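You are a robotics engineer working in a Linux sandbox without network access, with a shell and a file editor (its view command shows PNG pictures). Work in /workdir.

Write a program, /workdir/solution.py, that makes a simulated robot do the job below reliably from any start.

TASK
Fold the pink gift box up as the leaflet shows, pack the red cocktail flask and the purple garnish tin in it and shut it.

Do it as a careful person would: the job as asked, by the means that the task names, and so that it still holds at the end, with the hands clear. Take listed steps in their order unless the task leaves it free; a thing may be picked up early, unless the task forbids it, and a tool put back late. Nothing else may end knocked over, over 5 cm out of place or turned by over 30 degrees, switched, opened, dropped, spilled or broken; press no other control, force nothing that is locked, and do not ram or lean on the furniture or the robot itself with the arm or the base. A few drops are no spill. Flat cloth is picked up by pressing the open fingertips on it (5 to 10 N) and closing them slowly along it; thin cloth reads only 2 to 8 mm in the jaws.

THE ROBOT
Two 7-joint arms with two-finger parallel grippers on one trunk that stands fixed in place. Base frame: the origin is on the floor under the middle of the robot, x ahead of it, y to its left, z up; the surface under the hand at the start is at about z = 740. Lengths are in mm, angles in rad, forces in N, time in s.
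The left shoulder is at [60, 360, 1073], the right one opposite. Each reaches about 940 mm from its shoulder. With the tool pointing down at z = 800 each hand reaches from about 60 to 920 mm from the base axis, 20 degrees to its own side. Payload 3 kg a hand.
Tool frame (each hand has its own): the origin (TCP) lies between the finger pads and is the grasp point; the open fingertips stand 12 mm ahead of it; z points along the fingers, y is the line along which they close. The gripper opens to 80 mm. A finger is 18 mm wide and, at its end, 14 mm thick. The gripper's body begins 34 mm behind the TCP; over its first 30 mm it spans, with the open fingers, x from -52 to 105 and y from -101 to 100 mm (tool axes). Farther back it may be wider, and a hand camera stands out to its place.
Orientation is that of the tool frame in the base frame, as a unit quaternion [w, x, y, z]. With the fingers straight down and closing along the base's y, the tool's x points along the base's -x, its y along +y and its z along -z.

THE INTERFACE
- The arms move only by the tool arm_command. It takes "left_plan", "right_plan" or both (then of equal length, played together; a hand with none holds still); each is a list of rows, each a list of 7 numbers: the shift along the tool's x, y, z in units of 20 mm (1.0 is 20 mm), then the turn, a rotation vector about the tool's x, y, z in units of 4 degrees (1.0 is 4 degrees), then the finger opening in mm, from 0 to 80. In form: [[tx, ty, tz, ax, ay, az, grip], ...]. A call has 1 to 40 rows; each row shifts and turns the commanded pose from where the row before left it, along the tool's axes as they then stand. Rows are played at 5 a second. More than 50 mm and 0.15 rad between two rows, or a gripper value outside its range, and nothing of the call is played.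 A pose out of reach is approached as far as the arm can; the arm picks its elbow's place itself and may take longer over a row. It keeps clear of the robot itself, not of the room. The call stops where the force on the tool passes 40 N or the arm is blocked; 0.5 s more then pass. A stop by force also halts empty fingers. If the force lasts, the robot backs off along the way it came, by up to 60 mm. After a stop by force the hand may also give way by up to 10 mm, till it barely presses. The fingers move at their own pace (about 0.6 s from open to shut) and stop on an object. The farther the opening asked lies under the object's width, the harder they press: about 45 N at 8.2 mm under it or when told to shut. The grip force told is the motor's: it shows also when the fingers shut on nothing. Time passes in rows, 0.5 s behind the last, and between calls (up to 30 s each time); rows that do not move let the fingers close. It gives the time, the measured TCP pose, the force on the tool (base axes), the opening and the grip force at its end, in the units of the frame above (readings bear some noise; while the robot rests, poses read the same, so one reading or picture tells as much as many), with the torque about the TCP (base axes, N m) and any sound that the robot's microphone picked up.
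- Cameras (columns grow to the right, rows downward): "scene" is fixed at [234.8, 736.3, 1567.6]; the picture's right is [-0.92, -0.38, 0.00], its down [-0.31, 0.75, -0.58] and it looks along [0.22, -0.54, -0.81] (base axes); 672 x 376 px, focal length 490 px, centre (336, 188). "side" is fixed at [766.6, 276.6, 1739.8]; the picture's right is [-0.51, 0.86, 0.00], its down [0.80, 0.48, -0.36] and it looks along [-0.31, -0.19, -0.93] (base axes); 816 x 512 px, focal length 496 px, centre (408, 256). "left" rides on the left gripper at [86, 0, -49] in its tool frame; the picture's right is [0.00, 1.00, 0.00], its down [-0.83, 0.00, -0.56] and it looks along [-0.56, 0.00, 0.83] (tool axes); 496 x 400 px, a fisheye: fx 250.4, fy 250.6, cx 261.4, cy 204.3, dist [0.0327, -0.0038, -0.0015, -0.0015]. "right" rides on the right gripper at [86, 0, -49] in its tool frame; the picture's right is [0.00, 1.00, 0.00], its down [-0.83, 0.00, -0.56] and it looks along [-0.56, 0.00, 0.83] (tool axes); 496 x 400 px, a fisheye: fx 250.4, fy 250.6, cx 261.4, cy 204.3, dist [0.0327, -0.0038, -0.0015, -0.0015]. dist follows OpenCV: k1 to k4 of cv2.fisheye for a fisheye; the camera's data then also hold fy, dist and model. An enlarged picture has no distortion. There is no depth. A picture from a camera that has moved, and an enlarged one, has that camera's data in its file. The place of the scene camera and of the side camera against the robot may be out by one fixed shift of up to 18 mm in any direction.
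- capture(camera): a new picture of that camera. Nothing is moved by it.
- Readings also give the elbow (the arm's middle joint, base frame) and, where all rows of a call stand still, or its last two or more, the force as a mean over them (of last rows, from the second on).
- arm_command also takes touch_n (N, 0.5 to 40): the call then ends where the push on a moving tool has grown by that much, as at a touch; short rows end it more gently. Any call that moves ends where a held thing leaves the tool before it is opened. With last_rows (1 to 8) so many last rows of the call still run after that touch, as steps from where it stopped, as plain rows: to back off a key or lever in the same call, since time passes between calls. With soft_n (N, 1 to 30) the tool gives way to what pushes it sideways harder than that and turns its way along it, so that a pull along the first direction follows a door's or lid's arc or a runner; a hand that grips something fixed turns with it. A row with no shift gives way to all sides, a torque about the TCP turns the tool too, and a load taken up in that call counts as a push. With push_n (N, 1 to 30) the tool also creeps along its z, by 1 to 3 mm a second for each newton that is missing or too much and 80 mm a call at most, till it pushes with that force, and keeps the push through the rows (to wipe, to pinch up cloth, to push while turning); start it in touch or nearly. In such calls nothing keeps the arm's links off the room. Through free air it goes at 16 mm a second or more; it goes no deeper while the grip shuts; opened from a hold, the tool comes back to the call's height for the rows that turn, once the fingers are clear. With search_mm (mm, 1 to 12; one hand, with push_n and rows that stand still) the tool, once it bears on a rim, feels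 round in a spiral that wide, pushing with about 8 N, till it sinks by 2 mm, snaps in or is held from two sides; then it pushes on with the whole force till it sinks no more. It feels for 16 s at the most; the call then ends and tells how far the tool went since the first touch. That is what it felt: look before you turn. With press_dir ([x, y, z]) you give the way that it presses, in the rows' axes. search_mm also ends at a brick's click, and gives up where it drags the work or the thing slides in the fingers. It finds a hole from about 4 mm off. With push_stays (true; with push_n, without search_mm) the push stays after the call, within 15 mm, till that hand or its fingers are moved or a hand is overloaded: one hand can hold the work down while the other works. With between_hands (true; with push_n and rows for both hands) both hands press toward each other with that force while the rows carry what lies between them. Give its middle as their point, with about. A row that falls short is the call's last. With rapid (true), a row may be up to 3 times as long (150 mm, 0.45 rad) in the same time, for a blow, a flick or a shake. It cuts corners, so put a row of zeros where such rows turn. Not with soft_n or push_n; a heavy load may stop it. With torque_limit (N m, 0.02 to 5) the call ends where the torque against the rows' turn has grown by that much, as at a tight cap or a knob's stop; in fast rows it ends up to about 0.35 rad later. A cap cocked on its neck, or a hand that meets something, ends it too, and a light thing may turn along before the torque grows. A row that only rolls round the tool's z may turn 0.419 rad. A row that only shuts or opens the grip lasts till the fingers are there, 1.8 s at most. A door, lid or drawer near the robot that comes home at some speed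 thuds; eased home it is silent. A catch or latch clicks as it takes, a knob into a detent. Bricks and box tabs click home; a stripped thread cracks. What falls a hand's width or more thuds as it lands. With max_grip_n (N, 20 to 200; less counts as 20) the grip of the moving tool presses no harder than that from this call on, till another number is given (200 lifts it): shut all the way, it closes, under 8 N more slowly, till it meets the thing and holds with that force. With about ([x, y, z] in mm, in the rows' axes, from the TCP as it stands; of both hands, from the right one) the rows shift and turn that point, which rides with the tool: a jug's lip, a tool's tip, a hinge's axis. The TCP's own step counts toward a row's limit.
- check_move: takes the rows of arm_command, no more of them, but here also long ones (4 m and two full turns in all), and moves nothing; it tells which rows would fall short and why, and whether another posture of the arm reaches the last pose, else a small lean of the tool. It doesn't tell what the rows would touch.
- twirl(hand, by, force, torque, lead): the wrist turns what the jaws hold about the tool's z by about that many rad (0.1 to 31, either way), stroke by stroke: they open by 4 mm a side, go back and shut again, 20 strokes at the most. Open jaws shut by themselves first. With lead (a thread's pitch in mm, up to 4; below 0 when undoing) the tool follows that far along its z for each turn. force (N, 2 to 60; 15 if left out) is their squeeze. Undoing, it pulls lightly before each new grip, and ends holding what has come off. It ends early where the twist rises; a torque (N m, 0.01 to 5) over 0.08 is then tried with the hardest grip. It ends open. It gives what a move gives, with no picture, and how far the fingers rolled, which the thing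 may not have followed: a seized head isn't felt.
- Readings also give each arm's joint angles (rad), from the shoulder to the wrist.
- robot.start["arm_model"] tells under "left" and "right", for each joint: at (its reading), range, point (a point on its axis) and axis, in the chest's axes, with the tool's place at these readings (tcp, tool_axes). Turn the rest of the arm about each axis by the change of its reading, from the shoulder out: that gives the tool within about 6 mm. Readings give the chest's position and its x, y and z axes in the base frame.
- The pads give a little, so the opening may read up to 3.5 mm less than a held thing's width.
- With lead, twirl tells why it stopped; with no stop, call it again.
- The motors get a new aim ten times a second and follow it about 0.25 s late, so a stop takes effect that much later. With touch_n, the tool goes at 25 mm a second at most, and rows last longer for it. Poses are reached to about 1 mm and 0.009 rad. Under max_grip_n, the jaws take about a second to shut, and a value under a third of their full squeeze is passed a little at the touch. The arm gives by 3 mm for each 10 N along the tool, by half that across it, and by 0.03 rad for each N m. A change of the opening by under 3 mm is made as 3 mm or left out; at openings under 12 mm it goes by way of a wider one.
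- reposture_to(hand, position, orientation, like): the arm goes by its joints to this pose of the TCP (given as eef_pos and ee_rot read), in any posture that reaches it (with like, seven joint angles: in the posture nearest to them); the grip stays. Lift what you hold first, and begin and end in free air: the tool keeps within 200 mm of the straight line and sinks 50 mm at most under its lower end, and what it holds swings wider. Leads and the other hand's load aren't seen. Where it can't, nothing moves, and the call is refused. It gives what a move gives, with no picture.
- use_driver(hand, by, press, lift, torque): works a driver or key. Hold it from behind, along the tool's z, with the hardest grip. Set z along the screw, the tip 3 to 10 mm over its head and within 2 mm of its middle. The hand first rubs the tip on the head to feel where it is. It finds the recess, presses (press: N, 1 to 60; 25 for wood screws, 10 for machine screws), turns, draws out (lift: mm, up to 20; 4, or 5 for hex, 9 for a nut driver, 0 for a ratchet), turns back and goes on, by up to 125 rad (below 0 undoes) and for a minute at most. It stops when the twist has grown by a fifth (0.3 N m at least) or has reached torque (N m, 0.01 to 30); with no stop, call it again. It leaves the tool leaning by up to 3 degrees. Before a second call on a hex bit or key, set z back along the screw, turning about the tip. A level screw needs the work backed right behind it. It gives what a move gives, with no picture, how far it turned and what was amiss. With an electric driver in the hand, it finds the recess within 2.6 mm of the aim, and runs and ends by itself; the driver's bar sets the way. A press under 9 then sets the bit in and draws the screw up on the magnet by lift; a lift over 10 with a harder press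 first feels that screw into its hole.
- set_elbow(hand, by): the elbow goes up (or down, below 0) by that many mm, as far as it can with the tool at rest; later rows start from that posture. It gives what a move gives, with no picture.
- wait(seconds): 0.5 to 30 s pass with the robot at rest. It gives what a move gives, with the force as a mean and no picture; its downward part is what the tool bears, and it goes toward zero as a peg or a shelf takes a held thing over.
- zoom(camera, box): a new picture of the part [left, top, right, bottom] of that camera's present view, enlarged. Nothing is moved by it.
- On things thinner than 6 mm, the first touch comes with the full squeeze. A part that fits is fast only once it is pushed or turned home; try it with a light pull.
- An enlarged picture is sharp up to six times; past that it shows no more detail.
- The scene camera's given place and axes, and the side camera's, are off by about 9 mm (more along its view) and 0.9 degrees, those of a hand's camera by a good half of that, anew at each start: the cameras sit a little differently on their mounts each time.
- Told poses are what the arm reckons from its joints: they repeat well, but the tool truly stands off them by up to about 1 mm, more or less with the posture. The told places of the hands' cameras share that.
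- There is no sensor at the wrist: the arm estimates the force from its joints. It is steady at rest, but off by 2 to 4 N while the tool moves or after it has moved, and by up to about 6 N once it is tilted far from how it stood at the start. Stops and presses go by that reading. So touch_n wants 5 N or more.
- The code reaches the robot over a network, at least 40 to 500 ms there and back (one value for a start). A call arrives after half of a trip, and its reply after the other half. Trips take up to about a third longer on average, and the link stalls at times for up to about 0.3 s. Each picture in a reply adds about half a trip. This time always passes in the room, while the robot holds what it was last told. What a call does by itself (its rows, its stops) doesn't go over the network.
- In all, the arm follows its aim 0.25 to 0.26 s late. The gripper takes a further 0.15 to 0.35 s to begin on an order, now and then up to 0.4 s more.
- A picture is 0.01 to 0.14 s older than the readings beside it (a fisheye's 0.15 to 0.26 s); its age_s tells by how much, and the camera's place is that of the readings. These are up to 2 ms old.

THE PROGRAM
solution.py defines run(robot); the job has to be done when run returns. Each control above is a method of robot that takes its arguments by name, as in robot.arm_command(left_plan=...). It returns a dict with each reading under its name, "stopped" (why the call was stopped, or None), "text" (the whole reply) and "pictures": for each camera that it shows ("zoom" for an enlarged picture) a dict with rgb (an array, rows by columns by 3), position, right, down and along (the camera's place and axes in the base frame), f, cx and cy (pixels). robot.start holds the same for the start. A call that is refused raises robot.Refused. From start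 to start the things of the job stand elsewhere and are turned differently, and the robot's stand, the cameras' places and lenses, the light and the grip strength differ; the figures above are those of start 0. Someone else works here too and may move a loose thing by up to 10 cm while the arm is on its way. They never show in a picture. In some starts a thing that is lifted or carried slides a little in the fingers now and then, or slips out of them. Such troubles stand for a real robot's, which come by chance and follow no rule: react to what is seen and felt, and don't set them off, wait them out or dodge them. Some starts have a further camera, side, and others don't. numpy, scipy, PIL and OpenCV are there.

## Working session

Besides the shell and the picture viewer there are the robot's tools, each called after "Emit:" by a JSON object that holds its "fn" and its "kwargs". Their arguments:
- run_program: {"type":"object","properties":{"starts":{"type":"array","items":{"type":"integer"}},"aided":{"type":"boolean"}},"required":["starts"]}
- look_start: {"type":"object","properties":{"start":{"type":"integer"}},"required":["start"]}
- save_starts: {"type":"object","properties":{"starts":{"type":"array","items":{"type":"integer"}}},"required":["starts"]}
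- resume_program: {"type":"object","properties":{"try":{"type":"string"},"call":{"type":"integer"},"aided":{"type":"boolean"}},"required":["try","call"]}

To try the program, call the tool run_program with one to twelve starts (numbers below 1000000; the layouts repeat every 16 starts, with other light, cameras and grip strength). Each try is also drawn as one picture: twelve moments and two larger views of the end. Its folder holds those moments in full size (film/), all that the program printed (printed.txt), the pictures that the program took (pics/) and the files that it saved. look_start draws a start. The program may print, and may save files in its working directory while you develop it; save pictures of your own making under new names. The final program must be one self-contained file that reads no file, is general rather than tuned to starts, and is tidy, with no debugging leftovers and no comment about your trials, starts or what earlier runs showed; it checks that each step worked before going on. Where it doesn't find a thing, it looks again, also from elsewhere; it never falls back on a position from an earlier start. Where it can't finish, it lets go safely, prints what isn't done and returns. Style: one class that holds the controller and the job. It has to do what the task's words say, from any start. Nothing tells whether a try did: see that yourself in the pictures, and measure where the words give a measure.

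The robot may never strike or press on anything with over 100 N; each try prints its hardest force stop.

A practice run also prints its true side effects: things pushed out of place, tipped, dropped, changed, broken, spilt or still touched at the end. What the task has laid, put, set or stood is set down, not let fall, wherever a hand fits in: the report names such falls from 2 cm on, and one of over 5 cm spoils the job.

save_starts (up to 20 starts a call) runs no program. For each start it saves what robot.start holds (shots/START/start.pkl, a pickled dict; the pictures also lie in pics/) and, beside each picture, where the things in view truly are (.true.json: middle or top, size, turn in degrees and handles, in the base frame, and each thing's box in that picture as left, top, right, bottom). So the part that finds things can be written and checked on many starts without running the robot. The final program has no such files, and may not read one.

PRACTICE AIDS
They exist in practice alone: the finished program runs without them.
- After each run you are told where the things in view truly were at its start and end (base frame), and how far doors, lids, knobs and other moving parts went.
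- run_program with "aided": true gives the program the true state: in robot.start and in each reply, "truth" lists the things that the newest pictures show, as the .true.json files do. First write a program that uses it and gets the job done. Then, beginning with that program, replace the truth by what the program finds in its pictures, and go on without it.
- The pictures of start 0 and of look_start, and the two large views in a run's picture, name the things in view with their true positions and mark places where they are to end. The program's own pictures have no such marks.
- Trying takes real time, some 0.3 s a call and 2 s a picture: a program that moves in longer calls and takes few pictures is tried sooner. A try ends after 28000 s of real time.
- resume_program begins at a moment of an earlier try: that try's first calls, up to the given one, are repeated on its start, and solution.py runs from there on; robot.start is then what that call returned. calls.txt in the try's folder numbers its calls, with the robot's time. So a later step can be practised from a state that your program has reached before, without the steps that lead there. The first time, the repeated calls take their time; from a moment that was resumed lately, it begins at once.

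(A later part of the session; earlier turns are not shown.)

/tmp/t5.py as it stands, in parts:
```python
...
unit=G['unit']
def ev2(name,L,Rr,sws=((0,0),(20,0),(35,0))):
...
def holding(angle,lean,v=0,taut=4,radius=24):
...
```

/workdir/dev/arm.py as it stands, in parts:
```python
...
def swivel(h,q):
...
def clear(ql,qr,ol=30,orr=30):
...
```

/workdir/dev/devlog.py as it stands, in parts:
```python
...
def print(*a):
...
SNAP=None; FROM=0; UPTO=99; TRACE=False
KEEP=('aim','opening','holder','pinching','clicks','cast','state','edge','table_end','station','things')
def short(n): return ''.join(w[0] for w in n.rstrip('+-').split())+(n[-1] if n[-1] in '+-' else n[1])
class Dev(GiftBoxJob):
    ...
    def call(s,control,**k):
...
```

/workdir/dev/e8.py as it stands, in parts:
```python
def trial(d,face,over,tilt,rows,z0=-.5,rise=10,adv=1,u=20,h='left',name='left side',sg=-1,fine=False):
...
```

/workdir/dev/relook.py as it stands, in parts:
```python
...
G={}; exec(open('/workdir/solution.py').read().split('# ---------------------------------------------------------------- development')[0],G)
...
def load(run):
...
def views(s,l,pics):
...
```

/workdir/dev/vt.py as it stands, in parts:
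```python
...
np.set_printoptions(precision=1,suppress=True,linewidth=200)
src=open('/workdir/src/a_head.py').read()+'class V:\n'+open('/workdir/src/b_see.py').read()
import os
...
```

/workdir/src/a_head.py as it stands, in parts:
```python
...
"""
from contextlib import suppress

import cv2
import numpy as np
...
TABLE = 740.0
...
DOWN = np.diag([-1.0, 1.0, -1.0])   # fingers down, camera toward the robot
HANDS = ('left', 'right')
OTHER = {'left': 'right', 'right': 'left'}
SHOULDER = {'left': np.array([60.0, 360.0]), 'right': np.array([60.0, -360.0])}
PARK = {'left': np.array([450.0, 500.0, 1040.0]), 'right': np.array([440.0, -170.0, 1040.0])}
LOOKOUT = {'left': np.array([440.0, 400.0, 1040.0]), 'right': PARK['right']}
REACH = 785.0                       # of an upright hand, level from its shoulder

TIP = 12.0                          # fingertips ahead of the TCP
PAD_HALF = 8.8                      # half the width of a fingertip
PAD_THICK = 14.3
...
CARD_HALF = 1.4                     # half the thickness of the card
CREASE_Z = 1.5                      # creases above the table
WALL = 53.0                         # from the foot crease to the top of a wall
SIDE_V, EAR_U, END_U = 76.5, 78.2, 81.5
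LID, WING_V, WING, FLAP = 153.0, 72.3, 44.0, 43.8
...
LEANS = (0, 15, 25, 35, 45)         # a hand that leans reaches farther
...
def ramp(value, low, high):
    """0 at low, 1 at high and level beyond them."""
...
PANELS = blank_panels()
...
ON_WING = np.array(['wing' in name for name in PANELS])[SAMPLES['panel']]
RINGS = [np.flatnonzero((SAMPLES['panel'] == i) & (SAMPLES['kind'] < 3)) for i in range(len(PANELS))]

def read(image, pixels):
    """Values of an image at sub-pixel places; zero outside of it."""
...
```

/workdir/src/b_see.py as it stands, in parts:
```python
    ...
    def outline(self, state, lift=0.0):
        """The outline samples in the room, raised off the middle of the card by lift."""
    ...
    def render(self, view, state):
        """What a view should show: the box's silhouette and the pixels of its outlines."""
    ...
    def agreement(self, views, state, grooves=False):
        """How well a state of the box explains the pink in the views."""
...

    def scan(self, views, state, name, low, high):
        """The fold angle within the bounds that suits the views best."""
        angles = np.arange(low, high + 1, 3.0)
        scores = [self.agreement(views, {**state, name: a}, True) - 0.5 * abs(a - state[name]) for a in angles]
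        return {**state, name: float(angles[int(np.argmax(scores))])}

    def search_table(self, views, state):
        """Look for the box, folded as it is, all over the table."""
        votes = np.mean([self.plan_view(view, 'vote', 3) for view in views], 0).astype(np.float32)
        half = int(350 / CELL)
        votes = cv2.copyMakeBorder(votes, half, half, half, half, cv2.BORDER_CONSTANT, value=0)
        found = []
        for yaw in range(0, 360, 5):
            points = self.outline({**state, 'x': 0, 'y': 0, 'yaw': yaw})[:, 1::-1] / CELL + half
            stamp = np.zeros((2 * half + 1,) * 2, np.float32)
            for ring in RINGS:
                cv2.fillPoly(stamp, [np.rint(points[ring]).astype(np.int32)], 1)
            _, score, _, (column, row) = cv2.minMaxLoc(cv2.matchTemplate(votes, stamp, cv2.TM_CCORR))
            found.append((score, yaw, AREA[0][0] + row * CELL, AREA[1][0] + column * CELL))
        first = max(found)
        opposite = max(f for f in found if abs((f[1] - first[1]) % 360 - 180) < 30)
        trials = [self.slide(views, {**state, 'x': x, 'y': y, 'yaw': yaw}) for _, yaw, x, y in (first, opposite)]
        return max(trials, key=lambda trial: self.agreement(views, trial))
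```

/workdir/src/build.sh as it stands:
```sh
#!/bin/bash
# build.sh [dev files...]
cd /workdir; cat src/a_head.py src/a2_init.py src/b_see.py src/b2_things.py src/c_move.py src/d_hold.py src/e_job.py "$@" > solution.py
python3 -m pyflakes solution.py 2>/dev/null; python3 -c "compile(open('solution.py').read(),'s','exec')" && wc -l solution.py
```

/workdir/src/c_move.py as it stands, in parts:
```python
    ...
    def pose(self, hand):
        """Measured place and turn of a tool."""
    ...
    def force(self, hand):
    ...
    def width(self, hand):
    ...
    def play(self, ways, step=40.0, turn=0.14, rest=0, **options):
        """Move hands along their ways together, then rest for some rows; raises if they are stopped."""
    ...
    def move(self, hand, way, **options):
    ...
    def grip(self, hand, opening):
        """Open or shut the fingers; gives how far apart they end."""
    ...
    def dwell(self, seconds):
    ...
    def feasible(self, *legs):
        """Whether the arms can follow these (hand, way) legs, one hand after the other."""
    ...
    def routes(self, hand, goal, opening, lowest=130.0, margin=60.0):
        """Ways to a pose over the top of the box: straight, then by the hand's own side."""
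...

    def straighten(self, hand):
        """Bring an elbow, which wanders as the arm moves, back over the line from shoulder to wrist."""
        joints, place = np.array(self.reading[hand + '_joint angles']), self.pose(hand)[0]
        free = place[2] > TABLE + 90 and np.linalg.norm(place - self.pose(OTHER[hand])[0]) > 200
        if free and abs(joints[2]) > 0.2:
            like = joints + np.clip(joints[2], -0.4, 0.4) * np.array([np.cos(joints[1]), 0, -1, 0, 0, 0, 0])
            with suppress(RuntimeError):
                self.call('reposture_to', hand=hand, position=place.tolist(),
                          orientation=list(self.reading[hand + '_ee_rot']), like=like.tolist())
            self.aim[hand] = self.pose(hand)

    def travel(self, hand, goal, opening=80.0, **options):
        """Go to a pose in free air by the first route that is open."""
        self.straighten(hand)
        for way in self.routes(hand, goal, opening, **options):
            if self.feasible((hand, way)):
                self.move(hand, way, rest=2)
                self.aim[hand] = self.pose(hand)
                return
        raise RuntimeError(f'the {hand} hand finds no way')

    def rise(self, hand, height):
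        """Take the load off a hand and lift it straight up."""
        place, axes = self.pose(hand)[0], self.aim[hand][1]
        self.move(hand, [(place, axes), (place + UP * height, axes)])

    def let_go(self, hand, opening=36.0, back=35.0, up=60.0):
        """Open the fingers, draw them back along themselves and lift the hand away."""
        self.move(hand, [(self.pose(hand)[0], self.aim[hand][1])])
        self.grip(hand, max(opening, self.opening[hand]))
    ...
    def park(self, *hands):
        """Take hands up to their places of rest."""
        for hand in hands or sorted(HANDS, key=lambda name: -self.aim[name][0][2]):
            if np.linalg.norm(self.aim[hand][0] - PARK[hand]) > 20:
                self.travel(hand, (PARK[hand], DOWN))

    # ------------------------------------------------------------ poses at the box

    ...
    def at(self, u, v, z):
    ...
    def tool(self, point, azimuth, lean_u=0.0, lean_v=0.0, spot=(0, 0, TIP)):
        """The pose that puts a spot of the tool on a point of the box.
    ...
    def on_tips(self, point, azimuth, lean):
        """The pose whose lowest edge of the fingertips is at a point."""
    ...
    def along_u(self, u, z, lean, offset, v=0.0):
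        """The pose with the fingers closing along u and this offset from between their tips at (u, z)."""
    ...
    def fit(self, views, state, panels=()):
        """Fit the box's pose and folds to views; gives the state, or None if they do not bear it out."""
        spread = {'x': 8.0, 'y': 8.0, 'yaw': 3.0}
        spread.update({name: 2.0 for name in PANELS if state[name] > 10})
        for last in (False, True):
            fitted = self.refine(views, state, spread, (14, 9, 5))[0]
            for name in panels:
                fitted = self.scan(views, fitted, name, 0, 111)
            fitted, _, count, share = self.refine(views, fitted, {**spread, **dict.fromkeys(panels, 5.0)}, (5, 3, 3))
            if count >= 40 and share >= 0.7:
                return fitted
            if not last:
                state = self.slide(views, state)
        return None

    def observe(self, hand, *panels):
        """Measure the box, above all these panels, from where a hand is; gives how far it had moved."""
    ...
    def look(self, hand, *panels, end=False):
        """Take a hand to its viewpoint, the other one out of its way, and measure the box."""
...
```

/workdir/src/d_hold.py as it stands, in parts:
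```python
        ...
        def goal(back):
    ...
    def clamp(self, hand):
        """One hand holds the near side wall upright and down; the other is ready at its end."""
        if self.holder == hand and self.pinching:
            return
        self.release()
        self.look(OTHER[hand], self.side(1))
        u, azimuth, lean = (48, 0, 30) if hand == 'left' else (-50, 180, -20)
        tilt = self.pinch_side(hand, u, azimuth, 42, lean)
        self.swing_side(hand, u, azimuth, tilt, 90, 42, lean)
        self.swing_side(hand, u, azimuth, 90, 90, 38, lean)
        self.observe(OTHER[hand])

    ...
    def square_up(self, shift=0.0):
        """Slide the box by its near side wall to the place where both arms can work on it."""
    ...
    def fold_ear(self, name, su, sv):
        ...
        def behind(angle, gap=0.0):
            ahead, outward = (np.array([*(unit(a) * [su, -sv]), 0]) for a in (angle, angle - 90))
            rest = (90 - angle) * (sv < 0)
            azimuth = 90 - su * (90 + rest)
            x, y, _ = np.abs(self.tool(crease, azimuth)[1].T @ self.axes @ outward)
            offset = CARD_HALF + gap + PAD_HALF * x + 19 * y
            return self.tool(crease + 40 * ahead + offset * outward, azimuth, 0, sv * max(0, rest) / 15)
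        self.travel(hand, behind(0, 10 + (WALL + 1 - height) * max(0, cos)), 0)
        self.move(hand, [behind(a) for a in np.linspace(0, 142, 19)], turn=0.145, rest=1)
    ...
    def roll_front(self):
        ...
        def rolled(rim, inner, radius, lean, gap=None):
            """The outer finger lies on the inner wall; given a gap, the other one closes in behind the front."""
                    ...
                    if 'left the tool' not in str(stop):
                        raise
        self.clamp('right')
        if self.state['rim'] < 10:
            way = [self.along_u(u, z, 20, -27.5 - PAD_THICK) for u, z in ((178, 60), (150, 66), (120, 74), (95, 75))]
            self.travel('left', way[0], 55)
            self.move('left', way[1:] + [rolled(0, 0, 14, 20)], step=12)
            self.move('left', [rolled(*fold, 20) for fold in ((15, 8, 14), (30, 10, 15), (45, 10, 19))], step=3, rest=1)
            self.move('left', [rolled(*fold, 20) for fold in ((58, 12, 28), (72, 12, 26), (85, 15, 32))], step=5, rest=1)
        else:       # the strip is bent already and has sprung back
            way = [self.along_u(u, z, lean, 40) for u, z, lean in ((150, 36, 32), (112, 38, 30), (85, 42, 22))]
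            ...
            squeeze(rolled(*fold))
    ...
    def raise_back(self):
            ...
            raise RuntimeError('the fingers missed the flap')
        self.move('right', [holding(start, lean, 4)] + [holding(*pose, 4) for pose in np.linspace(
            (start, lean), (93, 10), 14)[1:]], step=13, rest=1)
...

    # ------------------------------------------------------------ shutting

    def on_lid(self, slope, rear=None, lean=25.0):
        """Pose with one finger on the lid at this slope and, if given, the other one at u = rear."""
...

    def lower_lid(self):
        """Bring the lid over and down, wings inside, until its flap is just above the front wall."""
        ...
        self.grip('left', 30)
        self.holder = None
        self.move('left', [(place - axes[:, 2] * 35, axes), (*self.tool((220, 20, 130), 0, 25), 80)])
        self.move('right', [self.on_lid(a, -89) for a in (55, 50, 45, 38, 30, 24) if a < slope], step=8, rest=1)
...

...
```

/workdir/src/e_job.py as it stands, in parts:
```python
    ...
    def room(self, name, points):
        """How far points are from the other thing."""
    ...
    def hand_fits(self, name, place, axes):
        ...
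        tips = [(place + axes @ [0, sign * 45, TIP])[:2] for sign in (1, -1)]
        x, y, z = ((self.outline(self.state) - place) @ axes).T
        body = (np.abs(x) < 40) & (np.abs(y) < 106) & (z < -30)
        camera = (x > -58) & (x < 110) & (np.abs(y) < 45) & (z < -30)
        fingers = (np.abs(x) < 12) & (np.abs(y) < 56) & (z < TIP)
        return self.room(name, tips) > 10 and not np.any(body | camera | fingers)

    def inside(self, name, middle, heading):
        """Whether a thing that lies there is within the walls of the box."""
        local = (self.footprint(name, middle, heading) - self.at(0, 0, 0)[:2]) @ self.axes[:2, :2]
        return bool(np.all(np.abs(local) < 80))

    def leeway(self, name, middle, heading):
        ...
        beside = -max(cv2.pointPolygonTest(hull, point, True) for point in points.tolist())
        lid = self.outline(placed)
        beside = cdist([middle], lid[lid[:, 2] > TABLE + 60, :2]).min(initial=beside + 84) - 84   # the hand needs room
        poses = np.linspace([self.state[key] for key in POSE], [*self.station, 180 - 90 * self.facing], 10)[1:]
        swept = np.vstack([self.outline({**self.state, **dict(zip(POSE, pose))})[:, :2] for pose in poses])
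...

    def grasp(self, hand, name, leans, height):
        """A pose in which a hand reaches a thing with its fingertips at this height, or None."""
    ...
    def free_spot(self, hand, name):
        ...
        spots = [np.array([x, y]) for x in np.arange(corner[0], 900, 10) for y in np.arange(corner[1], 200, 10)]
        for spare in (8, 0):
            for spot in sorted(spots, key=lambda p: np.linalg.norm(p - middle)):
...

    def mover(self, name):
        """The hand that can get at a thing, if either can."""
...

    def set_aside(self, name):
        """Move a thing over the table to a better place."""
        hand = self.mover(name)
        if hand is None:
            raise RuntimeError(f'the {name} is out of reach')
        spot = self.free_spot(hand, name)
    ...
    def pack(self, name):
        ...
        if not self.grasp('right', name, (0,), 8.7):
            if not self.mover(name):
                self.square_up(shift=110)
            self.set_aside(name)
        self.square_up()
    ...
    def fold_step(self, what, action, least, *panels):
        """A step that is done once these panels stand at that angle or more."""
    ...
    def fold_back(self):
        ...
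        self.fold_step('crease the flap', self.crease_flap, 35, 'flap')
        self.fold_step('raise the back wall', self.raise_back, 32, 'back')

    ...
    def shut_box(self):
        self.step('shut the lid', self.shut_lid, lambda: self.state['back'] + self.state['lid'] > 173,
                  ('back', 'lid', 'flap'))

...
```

```bash
cd /workdir; cat > dev/joints.py <<'E'
# joints.py RUN a b [hand] : joints, swivel, clearance;   joints.py RUN : calls in which q3 or the swivel jumped
import pickle,numpy as np,sys,glob
sys.path.insert(0,'/workdir/dev'); from arm import *
np.set_printoptions(precision=2,suppress=True,linewidth=200)
for d in sorted(glob.glob(f'/workdir/runs/{sys.argv[1]}*')):
  rec=pickle.load(open(d+'/dev.pkl','rb'))[2]; last={}
  for x in rec:
    Q={h:np.array(x['r'][h+'_joint angles']) for h in ('left','right')}
    for h in x['hands']:
        q=Q[h]; sw=swivel(h,q); jump=h in last and (abs(q[2]-last[h][0][2])>.8 or abs(sw-last[h][1])>22)
        if (jump if len(sys.argv)<3 else int(sys.argv[2])<=x['n']<=int(sys.argv[3])):
            c=clear(Q['left'],Q['right'],x['r']['left_gripper_width'],x['r']['right_gripper_width'])
            print(d[-2:],x['n'],x['who'][-24:],h[0],q,f"sw{last.get(h,(0,0))[1]:.0f}>{sw:.0f} c{c[0]:.0f} {c[1]}-{c[2]}")
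        last[h]=q,sw
E
python3 dev/joints.py 047 | cut -c1-130; python3 dev/joints.py 047_start44 305 317 | cut -c1-130;  python3 dev/joints.py 047_start44 147 149 | cut -c1-130
```

```text
32 123 nch_side/approach/travel r [ 2.14  0.62 -0.94  2.4  -0.43  0.2   0.16] sw3>-28 c118 upper-l6
32 127 des/set_sides/swing_side r [ 0.61  0.81  0.24  1.68  0.3   1.16 -0.96] sw-33>10 c169 hand-l6
32 140 t_sides/clamp/swing_side r [ 0.32  0.65  0.5   2.29 -0.58  0.06 -0.3 ] sw-10>18 c182 motor-l6
32 162 nch_side/approach/travel r [ 1.15  0.38 -0.29  2.48 -0.8  -0.19  0.08] sw4>-6 c188 motor-l6
32 166 old_ear/clamp/swing_side r [ 0.26  0.67  0.54  2.26 -0.79  0.08 -0.13] sw-14>19 c182 motor-l6
32 203 old_ears/fold_ear/travel r [ 0.09  0.9   0.62  1.75 -0.61  0.8  -2.14] sw5>27 c109 hand-hand
32 204 _code/fold_ears/fold_ear r [ 0.68  0.73  0.13  1.85 -0.16  0.57  0.25] sw27>5 c20 hand-hand
32 316 e_wing/fold/prise/travel r [ 2.73 -1.08 -2.17  1.88 -1.2   0.92  1.11] sw-0>48 c40 hand-hand
32 370 ode/fold_back/raise_back r [ 2.86 -1.06 -1.62  1.78 -1.1   1.57  1.45] sw31>64 c11 motor-hand
35 8 survey/calibration_views r [ 0.34  0.78  0.66  1.34 -0.48  1.19  1.04] sw-14>26 c143 hand-hand
35 17 survey/calibration_views r [ 0.87  0.76 -0.09  1.41  0.08  0.97  2.07] sw26>-4 c163 motor-l6
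35 132 nch_side/approach/travel r [ 1.8   0.7  -0.79  2.17 -0.34  0.21 -0.05] sw5>-28 c151 motor-l6
35 136 des/set_sides/swing_side r [ 0.61  1.11  0.2   1.09  0.23  1.45 -0.93] sw-31>10 c170 hand-l6
35 395 /stand_clear/park/travel r [-0.03 -0.39  0.48  2.51  0.21  0.98  0.3 ] sw17>-12 c261 motor-hand
39 149 nch_side/approach/travel r [ 1.65  0.7  -0.74  2.14 -0.41  0.16 -0.09] sw7>-26 c152 motor-l6
39 153 des/set_sides/swing_side r [ 0.58  1.26  0.2   0.81  0.18  1.61 -0.95] sw-30>11 c168 hand-l6
39 335 e_wing/fold/prise/travel r [ 0.08  1.12  0.49  1.25 -0.59  0.92  0.6 ] sw0>26 c38 hand-hand
44 93 nch_side/approach/travel r [ 2.08  0.58 -0.91  2.4  -0.6   0.23  0.29] sw5>-26 c121 upper-l6
44 97 des/set_sides/swing_side r [ 0.55  0.82  0.32  1.68  0.24  1.15 -0.93] sw-31>13 c168 hand-l6
44 131 nch_side/approach/travel r [ 1.13  0.37 -0.27  2.5  -0.74 -0.2   0.02] sw4>-6 c188 motor-l6
44 135 old_ear/clamp/swing_side r [ 0.26  0.66  0.55  2.29 -0.77  0.08 -0.17] sw-10>20 c183 motor-l6
44 148 old_ears/fold_ear/travel l [-1.19 -0.67  1.99  2.86  1.6   0.61 -2.27] sw1>-37 c29 motor-l7
44 149 _code/fold_ears/fold_ear l [-2.15 -0.32  2.71  2.72  0.81  0.19 -1.76] sw-37>-8 c1 motor-l6
44 157 /stand_clear/park/travel r [-1.79  0.5   2.3   2.49 -0.43  1.04  0.8 ] sw23>24 c241 l6-hand
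44 160 /stand_clear/park/travel l [-2.52  0.61  2.23  2.52 -0.53  1.09  0.07] sw8>30 c462 hand-hand
44 167 nch_side/approach/travel l [-1.56  0.07  2.06  2.88 -1.17  0.2   0.09] sw40>4 c213 l6-hand
44 169 ear/square_up/pinch_side l [-1.54 -0.5   2.08  2.77 -1.16 -0.28  0.28] sw4>-26 c220 l6-hand
44 175 square_up/release/let_go l [-1.67  0.28  2.13  2.88 -1.17  0.38 -0.03] sw-26>13 c207 l6-hand
44 182 ld_ear/clamp/look/travel r [-0.69  0.62  1.35  2.39 -0.88  0.83 -0.27] sw32>34 c309 l6-l6
44 186 nch_side/approach/travel l [-1.52  0.13  1.92  2.88  1.97  0.3  -3.2 ] sw46>7 c217 motor-l6
44 188 old_ear/clamp/pinch_side l [-1.53 -0.42  2.1   2.81  2.21  0.74 -3.1 ] sw7>-21 c177 strap-l6
44 195 old_ears/fold_ear/travel r [-0.18  1.16  0.99  1.69 -1.04  1.02 -1.96] sw23>51 c110 hand-hand
44 213 ont/clamp/release/let_go l [-2.14  0.34  2.18  2.96  0.64  0.42 -2.09] sw-21>16 c245 motor-l6
44 220 nch_side/approach/travel r [ 0.96  0.39 -0.16  2.36 -1.3  -0.13  0.52] sw8>-4 c204 motor-l6
44 224 e_front/clamp/swing_side r [ 0.17  0.71  0.62  2.24 -0.94  0.13 -0.04] sw-15>23 c202 motor-l6
44 229 front/raise_front/travel l [-1.38  0.64  1.03  2.62  0.32  0.46 -0.66] sw17>32 c199 finger-hand
44 233 e/fold_front/raise_front l [-0.27  0.2   0.61  2.67 -0.07  0.27  0.4 ] sw36>6 c0 hand-hand
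44 273 ck/make_room/park/travel r [-0.37 -0.48  0.8   2.5   0.4   1.02  0.15] sw9>-22 c319 motor-hand
44 317 stand_clear/release/rise l [ 1.88  0.57 -1.06  2.39  1.82  0.79  1.01] sw11>-28 c30 hand-hand
44 322 /stand_clear/park/travel l [ 0.71 -0.67 -0.99  2.51 -0.6   1.13  0.13] sw-14>35 c463 hand-hand
44 331 ng/press/approach/travel l [ 1.04  0.36 -0.18  2.34  1.73  0.43  0.86] sw20>-4 c83 cam-hand
44 339 e_wing/fold/prise/travel r [-0.13  0.83  0.62  1.93 -0.81  0.66  0.93] sw0>26 c40 hand-hand
44 348 /crease_wing/look/travel r [-1.59  0.48  1.77  2.73 -0.8   0.68  0.05] sw26>27 c83 cam-hand
44 405 ings/pack/release/let_go l [ 1.   -0.33 -0.95  2.95  0.66  0.42 -2.1 ] sw-19>15 c182 motor-hand
44 414 _things/pack/pick/travel r [-0.81  1.09  1.12  1.61 -1.06  1.16 -0.54] sw28>53 c498 upper-upper
44 435 r>/overviews/park/travel r [-0.32 -0.46  0.75  2.5   0.36  1.02  0.18] sw28>-20 c430 elbow-fore
44 305 proach/travel/straighten l [0.42 0.44 0.29 2.18 1.21 0.38 1.11] sw14>7 c137 cam-hand
44 307 ng/press/approach/travel l [0.47 0.39 0.41 2.33 1.65 0.23 0.83] sw7>9 c83 cam-hand
44 309 d_back/crease_wing/press l [0.49 0.58 0.36 2.21 1.88 0.23 0.52] sw9>11 c111 cam-hand
44 310 d_back/crease_wing/press l [0.49 0.59 0.36 2.21 1.89 0.23 0.5 ] sw11>11 c114 cam-hand
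44 311 d_back/crease_wing/press l [0.49 0.59 0.35 2.2  1.92 0.24 0.48] sw11>11 c114 cam-hand
44 312 d_back/crease_wing/press l [0.49 0.59 0.35 2.2  1.93 0.24 0.46] sw11>11 c116 cam-hand
44 314 /prise/travel/straighten r [ 0.24 -0.16  0.08  2.81  0.03  0.49 -0.48] sw-4>-1 c116 cam-hand
44 316 e_wing/fold/prise/travel r [ 0.3   0.21  0.14  2.37 -0.07  0.56  0.14] sw-1>2 c13 motor-hand
44 317 stand_clear/release/rise l [ 1.88  0.57 -1.06  2.39  1.82  0.79  1.01] sw11>-28 c30 hand-hand
44 148 old_ears/fold_ear/travel l [-1.19 -0.67  1.99  2.86  1.6   0.61 -2.27] sw1>-37 c29 motor-l7
44 149 _code/fold_ears/fold_ear l [-2.15 -0.32  2.71  2.72  0.81  0.19 -1.76] sw-37>-8 c1 motor-l6
```

```bash
cd /workdir; sed -n '/#371 raise the back/,/#500/p' runs/047_start44/log.txt | grep -v 'flask\|tin' | cut -c1-110; python3 dev/trace.py 047_start44 475 497 | cut -c1-170
```

```text
== #371 raise the back wall
[677] #377 clamp r n162 0.99 (450,150,90) e[-1.  -0.1  0.2] s+90
[682] #381 pinch_side l n94 0.92 (451,151,90) e[-0.2  0.5  0. ] s+96/89
[687] #386 clamp r n159 0.99 (451,151,91) e[-1.  -0.2  0. ] 
[724] #402 raise_back r n208 0.98 (452,150,91) e[-1.   0.1  0.2] ba40/38 fl29/28
[734] #410 pack l n69 1.00 (452,149,91) e[-1.2 -0.4  0.1] 
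[753] #423 deliver l n68 1.00 (452,149,90) e[-1.4 -0.3 -0.2] 
[781] #442 pack l n67 1.00 (452,152,91) e[-1.4 -0.1 -0.2] 
[799] #455 deliver l n67 0.99 (452,152,91) e[-1.2  0.  -0.2] 
== #462 shut the lid
[815] #466 clamp r n252 0.98 (452,152,91) e[-1.  -0.1 -0.1] s+91/90
[820] #470 pinch_side l n105 0.91 (454,152,92) e[ 1.  -0.1  1.4] s+92/90
[826] #475 clamp r n205 0.96 (453,153,92) e[-1.2 -0.4 -0.1] 
[850] #487 shut_lid l n82 0.99 (453,162,92) e[-1.4  1.1 -0.3] fl28/28
[883] #500 shut_lid r n86 0.59 FAILED T(455,167,92) fr90 ri90 in89 li53 fl41 s+90 w+91 fe+90 be+87 s-89 w-90 f
#476 828 travel/straighten r[-199.6   75.8  259.8] F[ 1  1 -2] g80.0 T(454,153,92) fr90 ri90 in90 ba38 fl28 s+90 w+91 fe+90 be+86 s-89 fe-90 be-85 
#478 832 lower_lid/travel r[-272.9   -0.6   89.2] F[ 0  0 -1] g0.0 w-90 
#479 835 shut_lid/lower_lid r[-134.    -0.7  184.4] F[-2  0 -1] g0.0 ba73 li7 be+89 
#480 837 shut_lid/lower_lid r[-132.1   -0.8  169.7] F[ 0  0 -2] g79.6 T(454,154,92) ba84 li9 
#481 839 shut_lid/lower_lid r[-80.4  -0.8 159.7] F[-1  2 -1] g79.6 ba90 li21 be+90 
#482 840 shut_lid/lower_lid l[39.9 75.1 31.8] F[-1  2  3] g2.6  
#483 842 lower_lid/grip l[39.7 74.9 30.8] F[-1  2  2] g29.6 T(455,154,92) 
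#484 844 shut_lid/lower_lid l[218.5  20.  130.5] F[-1  2  1] g80.0 T(454,155,92) s-89 be-90 
#485 849 shut_lid/lower_lid r[-53.1  -0.3  68.5] F[-1 -1  2] g79.8 T(454,157,92) in90 li64 
#486 850 shut_lid/lower_lid r[-47.6  -0.4  63.4] F[-2 -2 -1] g79.6 T(454,161,92) li67 
#488 854 shut_box/shut_lid l[105.4  -0.2  95.8] F[-1  1  0] g0.0 ba88 li71 fl38 fe+90 fe-90 
#489 857 shut_box/shut_lid l[79.  -0.3 69.9] F[ 1  2 -1] g0.0 T(454,156,92) ba86 li74 fl82 be+89 be-89 
#490 858 shut_box/shut_lid l[79.9 -0.1 67.7] F[5 1 2] g0.0 d[ 2.8 -0.1 -0.6] r[-48.5  -0.8  62.3] F[-7  1  2] g79.8 d[-2.4 -0.8  1.8] T(455,160,92) ri89 ba90 li72 fl93 be
#491 860 shut_box/shut_lid l[81.  -0.9 64.6] F[4 3 2] g0.0 d[ 3.  -0.9  0.3] r[-48.1  -1.2  64.4] F[-11   2  11] g78.8 d[-3.1 -1.3  6.2] T(455,161,92) 
#492 861 shut_box/shut_lid l[82.  -0.5 63.4] F[ 4 -1  3] g0.0 d[ 2.9 -0.4  1.1] r[-47.6  -2.1  65.7] F[-13   4  17] g78.8 d[-3.4 -2.1  9.2] T(456,162,92) fl94 
#493 864 shut_box/shut_lid l[161.1   0.5 119.4] F[-2  2 -1] g0.0 T(456,164,92) fr89 ri90 in89 li73 fl89 s+90 s-89 
#494 867 shut_box/shut_lid r[-43.4  -0.   54. ] F[-2  1  4] g79.6 d[-0.3 -0.1  3. ] T(456,166,92) fr90 li86 fl33 
#495 876 shut_lid/dwell fl31 
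#496 879 shut_box/shut_lid r[-63.5  -0.7 151.6] F[ 1  0 -1] g79.6 ba73 li56 fl41 fe+90 be+89 fe-90 be-88 
#497 880 travel/straighten r[-63.4  -0.8 151.8] F[ 0  0 -2] g79.6 T(455,167,92) 
```

```bash
cd /workdir
python3 - <<'E'
p='/workdir/src/b_see.py'; s=open(p).read()
old=s[s.index("    def scan(self"):s.index("    def search_table")]
new='''    def scan(self, views, state, names):
        """The angles of these folds that suit the views best; a panel is tried with the one that hangs on it."""
        def best(group, step):
            trials = [dict(zip(group, angles)) for angles in product(np.arange(0.0, 112, step), repeat=len(group))]
            return max(({**state, **trial} for trial in trials), key=lambda trial: self.agreement(views, trial, True)
                       - 0.5 * sum(abs(trial[name] - state[name]) for name in group))
        for name in names:
            for child in names:
                if PANELS[child][0] == name:
                    state = best((name, child), 10)
        for name in names:
            state = best((name,), 3)
        return state

    def stray(self, views, state):
        """The share of the pink in and about the box's silhouette that lies outside of it."""
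        inside = outside = 0
        for view in views:
            mask = cv2.dilate(self.render(view, state)[0], np.ones((9, 9), np.uint8)) > 0
            pink = cv2.morphologyEx(np.uint8(view['pink'] > 0.5), cv2.MORPH_OPEN, np.ones((3, 3), np.uint8))
            patches = cv2.connectedComponents(pink)[1]
            joined = np.isin(patches, patches[mask]) & (pink > 0)
            inside, outside = inside + np.sum(joined & mask), outside + np.sum(joined & ~mask)
        return outside / max(1, inside + outside)

'''
s=s.replace(old,new); open(p,'w').write(s)
p='/workdir/src/a_head.py'; s=open(p).read()
s=s.replace("from contextlib import suppress\n","from contextlib import suppress\nfrom itertools import product\n"); open(p,'w').write(s)
p='/workdir/src/c_move.py'; s=open(p).read()
s=s.replace('''            fitted = self.refine(views, state, spread, (14, 9, 5))[0]
            for name in panels:
                fitted = self.scan(views, fitted, name, 0, 111)
''','''            fitted = self.scan(views, self.refine(views, state, spread, (14, 9, 5))[0], panels)
''')
open(p,'w').write(s)
E
src/build.sh; cat > /tmp/st.py <<'E'
import sys; sys.path.insert(0,'/workdir/dev')
from relook import *
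import time
class J(G['GiftBoxJob']):
    def refine(s,*a,**k):
        r=super().refine(*a,**k); s.q=r[2:]; s.last=r[0]; return r
s=J(R); A=[]
for run in sys.argv[1:]:
    for l,pics in load(run):
        t=l['truth']
        if not t: continue
        V=views(s,l,pics); t0=time.process_time(); r=s.fit(V,l['prior'],l['panels']); dt=time.process_time()-t0; st=s.last; y=s.stray(V,st)
        bad={k:(round(st[k]),round(t[k])) for k in t if abs((st[k]-t[k]+180)%360-180)>12}
        if y>.05 or (bad and ('lid' in bad or 'back' in bad or 'flap' in bad)) or dt>1.5: print(run[-2:],l['n'][0],l['who'],s.q[0],'%.2f stray %.2f %.1fs'%(s.q[1],y,dt),r is not None,bad)
        else: A.append(y)
print(len(A),np.percentile(A,[50,90,99]))
E
python3 /tmp/st.py 047_start39 047_start44 047_start32 046_start41 2>&1 | cut -c1-170
```

```text
1513 solution.py
39 (505, 'left') shut_lid 56 0.92 stray 0.01 0.1s True {'back': (90, 17), 'lid': (69, 2)}
39 (518, 'right') shut_lid 235 0.81 stray 0.02 0.5s True {'flap': (88, 70)}
44 (500, 'right') shut_lid 97 0.61 stray 0.03 0.9s False {'y': (148, 167), 'lid': (9, 53), 'flap': (88, 41)}
44 (511, 'left') find_box 219 0.95 stray 0.00 1.7s True {'lid': (40, 53)}
44 (517, 'left') pinch_side 100 0.90 stray 0.00 0.1s True {'back': (27, 39), 'lid': (84, 68), 'flap': (16, 41)}
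44 (528, 'left') square_up 69 1.00 stray 0.00 0.1s True {'lid': (84, 49), 'flap': (16, 41)}
44 (532, 'right') clamp 113 0.80 stray 0.17 0.1s True {'lid': (84, 49), 'flap': (16, 41)}
44 (536, 'left') pinch_side 74 0.94 stray 0.00 0.1s True {'lid': (84, 49), 'flap': (16, 41)}
44 (541, 'right') clamp 77 0.78 stray 0.18 0.0s True {'flap': (16, 41)}
44 (557, 'left') find_box 287 0.97 stray 0.00 1.7s True {}
44 (561, 'right') clamp 5 0.13 stray 0.03 0.3s False {'y': (134, 152), 'flap': (16, 106)}
44 (568, 'left') find_box 282 0.92 stray 0.00 1.8s True {'back': (20, 6), 'lid': (31, 48)}
44 (572, 'right') clamp 39 0.65 stray 0.03 0.3s False {'y': (129, 152), 'flap': (71, 98)}
44 (578, 'left') find_box 303 0.96 stray 0.00 1.8s True {}
32 (384, 'left') find_box 283 0.68 stray 0.01 0.9s False {'flap': (48, 30)}
32 (384, 'left') find_box 201 0.52 stray 0.02 0.9s False {'x': (465, 453), 'y': (-55, 148), 'yaw': (273, 90), 'back': (4, 25), 'flap': (49, 30)}
32 (387, 'left') find_box 206 0.95 stray 0.01 0.4s True {'flap': (48, 30)}
32 (392, 'right') clamp 224 0.89 stray 0.05 0.1s True {'flap': (48, 30)}
32 (396, 'left') pinch_side 102 0.84 stray 0.00 0.1s True {'flap': (48, 30)}
32 (401, 'right') clamp 181 0.87 stray 0.05 0.1s True {'flap': (47, 30)}
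32 (421, 'left') find_box 314 0.91 stray 0.01 0.9s True {'flap': (47, 31)}
32 (438, 'left') square_up 85 0.99 stray 0.00 0.1s True {'flap': (47, 31)}
32 (442, 'right') clamp 228 0.88 stray 0.02 0.1s True {'flap': (47, 31)}
32 (446, 'left') pinch_side 103 0.79 stray 0.00 0.1s True {'flap': (47, 31)}
32 (451, 'right') clamp 179 0.86 stray 0.02 0.1s True {'flap': (46, 31)}
32 (471, 'left') find_box 288 0.88 stray 0.01 0.9s True {'flap': (46, 31)}
32 (489, 'left') square_up 85 1.00 stray 0.00 0.1s True {'flap': (46, 31)}
32 (490, 'left') pack 86 1.00 stray 0.00 0.1s True {'flap': (46, 31)}
32 (522, 'left') find_box 309 0.73 stray 0.00 0.3s True {'flap': (43, 31)}
32 (528, 'left') pack 88 1.00 stray 0.00 0.0s True {'flap': (43, 31)}
197 [0. 0. 0.]
```

```bash
cd /workdir; python3 dev/trace.py 047_start39 399 434 | cut -c1-120 | grep -v straighten; sed -n '/#398 pack the flask/,/#434/p' runs/047_start39/log.txt | grep check | cut -c1-150
```

```text
#399 682 release/let_go l[41.4 76.  32.6] F[2 1 2] g2.7 T(605,159,90) fr90 ri90 in90 ba38 fl28 s+90 w+89 fe+90 be+87 s-8
#400 683 let_go/grip l[41.4 76.  31.6] F[2 1 2] g35.7 T(605,159,91) ba36 
#401 685 release/let_go l[119.1  76.  122.7] F[0 2 2] g35.7 T(605,159,90) w-90 
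#403 687 park/travel r[-328.6  166.4  288. ] F[ 0 -1  1] g79.9 T(605,159,91) ba36 be-85 
#405 692 park/travel l[339.6 150.9 288.7] F[0 2 2] g79.6 w-90 
#408 694 free_spot/overviews l[241.4 162.3 288. ] F[0 1 2] g79.6 r[-328.6  166.4  288. ] F[ 0 -1  1] g79.9 s+90 
#413 700 pick/travel r[-253.3 -185.8  111. ] F[-1  1  0] g76.2 d[-1.2 -1.1  1.7] s-89 be-85 
#416 702 set_aside/pick r[-255.4 -185.1   39. ] F[-3  1  1] g76.2 T(602,166,91) ba33 be-84 
#417 704 set_aside/pick r[-255.2 -184.9   12.8] F[0 1 8] g76.2 d[-0.3  0.   3.7]  
#418 705 pick/grip r[-255.3 -185.1   12.8] F[0 1 9] g51.7 d[-0.4 -0.2  3.7]  
#419 706 set_aside/pick r[-255.4 -184.9   24.3] F[-1  1 -2] g51.7  
#421 710 lay_down/travel r[-253.9 -185.9   24.4] F[-1  1 -1] g51.7 T(601,166,91) 
#422 711 lay_down/put r[-252.4 -186.5   24.2] F[-2  1  0] g51.7  
#423 712 lay_down/put r[-251.8 -186.4   13.5] F[-2  1  0] g51.7  
#424 714 lay_down/put r[-252.4 -187.    12.6] F[0 0 4] g51.7 d[ 0.5 -0.7  4. ]  
#425 715 put/grip r[-252.3 -187.    12.7] F[-2  1 -1] g75.8 d[ 0.6 -0.7  4.1]  
#426 717 put/rise r[-251.7 -187.    82.9] F[-1  0  1] g75.8  
#427 718 set_aside/rise r[-250.5 -187.5  112.6] F[-2  1  0] g75.8  
#431 722 park/travel l[341.7 151.1 287.9] F[1 0 1] g79.6 s+90 fe-90 
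#433 726 look/travel l[209.4  20.5 139.9] F[1 1 1] g79.6 fr90 in90 
```

```bash
cd /workdir; cat > dev/ed.py <<'E'
# from ed import sub, between : exact edits in src/
def sub(f,a,b):
    p=f'/workdir/src/{f}.py'; s=open(p).read(); assert s.count(a)==1,(f,a[:60],s.count(a)); open(p,'w').write(s.replace(a,b))
def between(f,a,z,b):
    p=f'/workdir/src/{f}.py'; s=open(p).read(); i=s.index(a); j=s.index(z,i+1) if z else len(s); open(p,'w').write(s[:i]+b+s[j:])
E
cat > /tmp/e.py <<'E'
import sys; sys.path.insert(0,'/workdir/dev'); from ed import *
between('b_see',"    def stray(self","    def search_table","")
# A roll
sub('d_hold',"""            self.move('left', [rolled(*fold, 20) for fold in ((58, 12, 28), (72, 12, 26), (85, 15, 32))], step=5, rest=1)
""","""            self.move('left', [rolled(*fold, 20) for fold in ((54, 12, 30), (58, 14, 38))], step=5, rest=1)
            # drawing back eases the front wall off the ears, which would else stand under the strip
            self.move('left', [rolled(*fold, 20) for fold in ((62, 14, 31), (72, 14, 30), (85, 17, 31))], step=4, rest=1)
""")
# B raise_back
between('d_hold',"        self.move('right', [holding(start, lean, 4)]","    # ------------------------------------------------------------ shutting",
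"""        self.move('right', [holding(*pose, 4) for pose in np.linspace((start, lean), (96, 10), 14)], step=13, rest=1)
        self.dwell(14)
        self.move('right', [holding(*pose, 1) for pose in np.linspace((96, 10), (46, 46), 8)], step=25, rest=1)
        self.dwell(3)       # this bends the flap in again
        self.move('right', [holding(*pose, 1) for pose in np.linspace((46, 46), (44, 8), 4)], step=25, rest=1)
        self.state.update(back=44.0, flap=52.0)
        self.let_go('right', 50, 45, 10)
        self.look('right', 'back', 'flap')

""")
# C, D
between('d_hold',"    def lower_lid(self):",None,'''    def bring_lid_over(self):
        """Push the lid up from behind and over the box, while the left hand holds the box."""
        def behind(slope, opening):
            bent = (rest - slope) * (0.08 if lid < 15 else 0.45)    # a crease that was bent before gives more
            hinge = np.array([-END_U, CREASE_Z]) + WALL * unit(max(90, slope + lid + bent))
            lean = -np.clip(slope - flap - 42, 25, 68)              # so that the flap stays clear of the palm
            if slope > 98:
                point = hinge + (LID + CARD_HALF) * unit(slope) - 12 * unit(79 - lean)
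            else:
                point = hinge + 138 * unit(slope) + CARD_HALF * unit(90 + slope)
            return *self.along_u(*point, lean, opening / 2 + PAD_THICK), opening
        self.square_up()
        self.clamp('left')
        self.observe('right', 'back', 'lid', 'flap')
        lid, flap, rest = self.state['lid'], self.state['flap'], self.lid_slope()
        way = [behind(slope, 80 * (1 - ramp(slope, 84, 98)))
               for slope in np.linspace(rest + 8, 68, int((rest - 60) / 6) + 2)]
        place, axes, opening = way[0]
        self.travel('right', (place - axes[:, 2] * 70, axes), opening, lowest=280)
        self.move('right', way, step=12, rest=1)
        self.holder = None
        place, axes = self.pose('left')[0], self.aim['left'][1]
        self.move('left', [(place, axes)])
        self.grip('left', 30)
        self.move('left', [(place - axes[:, 2] * 35, axes), (*self.tool((220, 20, 130), 0, 25), 80)])

    def lower_lid(self):
        """Bring the lid down, wings inside, until its flap is just above the front wall."""
        if self.lid_slope() > 62:
            self.bring_lid_over()
        else:
            self.travel('left', self.tool((220, 20, 130), 0, 25))
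            self.travel('right', self.on_lid(max(self.lid_slope() + 10, 30), -97))
        slopes = [a for a in (55, 50, 45, 38, 30, 24) if a < max(self.lid_slope() + 10, 30)]
        self.move('right', [self.on_lid(a, -97) for a in slopes], step=8, rest=1)
        self.move('right', [self.on_lid(20, rear, 27.5) for rear in (-92, -82.9)], step=4, rest=1)
        self.state.update(back=90.0, lid=69.0)

    def tuck_flap(self):
        """Lower the lid further while one finger steers its flap in behind the front wall."""
        def tip_at(u, z):
            return self.tool((u, 0, z), 0, 25, spot=(-PAD_HALF, 0, TIP))

        def on_flap(angle, radius, gap=0.0):
            crease = np.array([-END_U, WALL + CREASE_Z]) + LID * unit(20)
            return tip_at(*(crease + radius * unit(20 - angle) + (CARD_HALF + gap) * unit(110 - angle)))
        self.observe('left', 'lid', 'flap')
        if not 60 < self.state['lid'] < 80:
            raise RuntimeError('the lid has not come down')
        self.aim['left'] = self.pose('left')
        self.move('left', [(*on_flap(25, 34, 22), 0), on_flap(40, 34, 4)], step=15)
        self.move('left', [on_flap(*pose) for pose in ((60, 36), (75, 35), (95, 34), (113, 33))], step=5, rest=1)
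        unloaded = self.force('right')[2]
        for slope, u, z in ((16, 61, 72), (12, 64, 68), (9, 69, 66)):
            self.play({'right': [self.on_lid(slope, -82.9, slope + 7.5)], 'left': [tip_at(u, z)]},
                      step=4, turn=0.03, rest=1)
        self.move('left', [self.tool((100, 0, 80), 0, 25), self.tool((160, 0, 120), 0, 25)], step=12)
        return self.force('right')[2] - unloaded < 12

    def shut_lid(self):
        """Shut the lid and hold it down until the card has settled."""
        ajar = self.lid_slope() < 14
        if ajar:
            self.travel('right', self.on_lid(20, -88, 27.5))
        else:
            self.lower_lid()
        if ajar or self.tuck_flap():
            self.move('right', [self.on_lid(a, -82.9, a + 7.5) for a in (9, 5, 2, 0.5)], step=3, turn=0.02, rest=1)
            self.dwell(8)
        place, axes = self.aim['right']
        self.move('right', [(place + self.axes @ shift, axes) for shift in ((-5, 0, 10), (-20, 0, 100))], step=8)
        self.state.update(back=89.0, lid=91.0, flap=88.0)
        self.look('right', 'back', 'lid')
''')
sub('d_hold',"""    def on_lid(self""","""    def lid_slope(self):
        \"\"\"How far the lid stands open.\"\"\"
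        return 180 - self.state['back'] - self.state['lid']

    def on_lid(self""")
sub('d_hold',"""        self.holder = None
        place, axes = self.pose('left')[0], self.aim['left'][1]""","""        self.state.update(back=90.0, lid=22.0)
        self.holder = None
        place, axes = self.pose('left')[0], self.aim['left'][1]""")
sub('e_job',"""        self.step('shut the lid', self.shut_lid, lambda: self.state['back'] + self.state['lid'] > 173,
                  ('back', 'lid', 'flap'))""","""        self.step('shut the lid', self.shut_lid, lambda: abs(self.lid_slope()) < 6 and abs(self.state['back'] - 90) < 9,
                  ('back', 'lid', 'flap'))""")
sub('e_job',"""        self.fold_step('raise the back wall', self.raise_back, 32, 'back')""",
"""        self.step('raise the back wall', self.raise_back, lambda: self.state['back'] > 32, ('back', 'lid', 'flap'))""")
# E ears
sub('d_hold',"else (-50, 180, -20)","else (-56, 180, -20)")
sub('d_hold',"""            return self.tool(crease + 40 * ahead + offset * outward, azimuth, 0, sv * max(0, rest) / 15)
""","""            point = crease + 40 * ahead + offset * outward
            cramped = max(0, CRAMPED - np.linalg.norm(self.at(*point)[:2] - SHOULDER[hand]))
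            aside = su * 9 * ramp(angle, 70, 130) * (sv > 0)    # from the holding hand
            return self.tool(point, azimuth, aside, sv * max(0, rest) / 15 - cramped / 3.6)
""")
sub('a_head',"""REACH = 785.0                       # of an upright hand, level from its shoulder
""","""CRAMPED, REACH = 345.0, 785.0       # an upright hand works between these distances from its shoulder
""")
# things
between('e_job',"        x, y, z = ((self.outline(self.state) - place) @ axes).T","    def inside",
"""        x, y, z = ((self.outline(self.state) - place) @ axes).T
        inward = np.array([*(SHOULDER['right'] - place[:2]), 0]) @ axes[:, :2]
        joint = 88 * inward / np.linalg.norm(inward)
        wrist = (np.hypot(x - joint[0], y - joint[1]) < 58) & (z < -150)
        body = (np.abs(x) < 40) & (np.abs(y) < 106) & (z < -30)
        camera = (x > -58) & (x < 110) & (np.abs(y) < 45) & (z < -30)
        fingers = (np.abs(x) < 12) & (np.abs(y) < 56) & (z < TIP)
        return self.room(name, tips) > 10 and not np.any(wrist | body | camera | fingers)

""")
sub('e_job',"""        lid = self.outline(placed)
        beside = cdist([middle], lid[lid[:, 2] > TABLE + 60, :2]).min(initial=beside + 84) - 84   # the hand needs room
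""","""        lid = self.outline({**placed, **OPEN_BOX})
        beside = min(beside, cdist([middle], lid[lid[:, 2] > TABLE + 50, :2]).min() - 96)     # the hand needs room
""")
sub('a_head',"""RINGS = [""","""OPEN_BOX = {**dict.fromkeys(PANELS, 90.0), 'back': 40.0, 'lid': 0.0, 'flap': 50.0}    # as it stands to be packed
RINGS = [""")
sub('e_job',"for spare in (8, 0):","for spare in (16, 8, 0):")
sub('e_job',"""            if not self.mover(name):
                self.square_up(shift=110)
""","""            self.square_up(shift=110)
""")
between('e_job',"    def mover(self, name):","        if hand is None:",'''    def set_aside(self, name):
        """Move a thing over the table to a better place."""
        self.park()
        hand = next((hand for hand in HANDS[::-1] if self.grasp(hand, name, LEANS, 3)), None)
''')
# G restore
between('c_move',"    def straighten(self, hand):","    def rise(",'''    def straighten(self, hand):
        """Bring an elbow, which wanders as the arm moves, back over the line from shoulder to wrist."""
        joints, place = np.array(self.reading[hand + '_joint angles']), self.pose(hand)[0]
        if np.linalg.norm(place - PARK[hand]) < 20 and hand in self.home:
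            like = self.home[hand]
        else:
            like = joints + np.clip(joints[2], -0.4, 0.4) * np.array([np.cos(joints[1]), 0, -1, 0, 0, 0, 0])
        free = place[2] > TABLE + 90 and np.linalg.norm(place - self.pose(OTHER[hand])[0]) > 200
        if free and abs(joints[2]) > 0.2:
            with suppress(RuntimeError):
                self.call('reposture_to', hand=hand, position=place.tolist(),
                          orientation=list(self.reading[hand + '_ee_rot']), like=like.tolist())
            self.aim[hand] = self.pose(hand)

    def travel(self, hand, goal, opening=80.0, **options):
        """Go to a pose in free air by the first route that is open; a twisted arm goes by its place of rest."""
        twisted = abs(self.reading[hand + '_joint angles'][2]) > 1.1 and self.width(hand) < self.opening[hand] + 5
        if twisted and goal[0] is not PARK[hand]:
            with suppress(RuntimeError):
                self.park(hand)
        self.straighten(hand)
        for way in self.routes(hand, goal, opening, **options):
            if self.feasible((hand, way)):
                self.move(hand, way, rest=2)
                self.aim[hand] = self.pose(hand)
                return
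        raise RuntimeError(f'the {hand} hand finds no way')

''')
sub('c_move',"""                self.travel(hand, (PARK[hand], DOWN))
""","""                self.travel(hand, (PARK[hand], DOWN))
                self.home.setdefault(hand, np.array(self.reading[hand + '_joint angles']))
""")
sub('a2_init',"        self.holder = None ","        self.home = {}              # each arm's joint angles at its place of rest\n        self.holder = None ")
E
python3 /tmp/e.py; sed -i "s/KEEP=('aim',/KEEP=('home','aim',/" dev/devlog.py; src/build.sh
cat > /tmp/t6.py <<'E'
import sys; sys.path.insert(0,'/tmp')
from t5 import *
for lu,lv,ll in ((-178,45,35),(-172,45,40)):
  for p in ((-245,-121,120),(-245,-121,60),(-245,-121,0),(-290,-50,130),(-270,-90,125),(-330,-121,120),(-300,-121,60)):
    ev2(f'L{lu},{ll} {p}',lambda:s.on_tips((lu,lv,0),180,ll),lambda:s.tool(p,90),((0,0),(15,0)))
E
python3 /tmp/t6.py
```

```text
1542 solution.py
L-178,35 (-245, -121, 120)     |   58    53 mot-cam |   63    61 mot-cam |   69    72 mot-cam |   74    74 cam-cam
L-178,35 (-245, -121, 60)      |   46    46 cam-cam |   46    46 cam-cam |   46    46 cam-cam |   46    46 cam-cam
L-178,35 (-245, -121, 0)       |   39    39 han-han |   39    39 han-han |   39    39 han-han |   39    39 han-han
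L-178,35 (-290, -50, 130)      |   24    14 mot-han |   31    28 mot-han |   40    44 mot-han |   56    67 mot-han
L-178,35 (-270, -90, 125)      |   50    37 mot-han |   59    56 mot-han |   69    69 cam-cam |   69    69 cam-cam
L-178,35 (-330, -121, 120)     |  104    94 mot-han |  112   109 mot-han |  118   118 cam-cam |  118   118 cam-cam
L-178,35 (-300, -121, 60)      |   76    76 cam-cam |   76    76 cam-cam |   76    76 cam-cam |   76    76 cam-cam
L-172,40 (-245, -121, 120)     |   67    53 mot-han |   76    69 mot-han |   77    77 cam-cam |   77    77 cam-cam
L-172,40 (-245, -121, 60)      |   52    52 cam-cam |   52    52 cam-cam |   52    52 cam-cam |   52    52 cam-cam
L-172,40 (-245, -121, 0)       |   43    43 han-han |   43    43 han-han |   43    43 han-han |   43    43 han-han
L-172,40 (-290, -50, 130)      |   34    29 mot-han |   39    35 mot-han |   45    45 mot-han |   57    62 mot-han
L-172,40 (-270, -90, 125)      |   49    39 mot-han |   57    51 mot-han |   65    66 mot-han |   75    75 cam-cam
L-172,40 (-330, -121, 120)     |  111   103 mot-han |  117   113 mot-han |  125   125 mot-han |  128   128 cam-cam
L-172,40 (-300, -121, 60)      |   87    87 cam-cam |   87    87 cam-cam |   87    87 cam-cam |   87    87 cam-cam
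```

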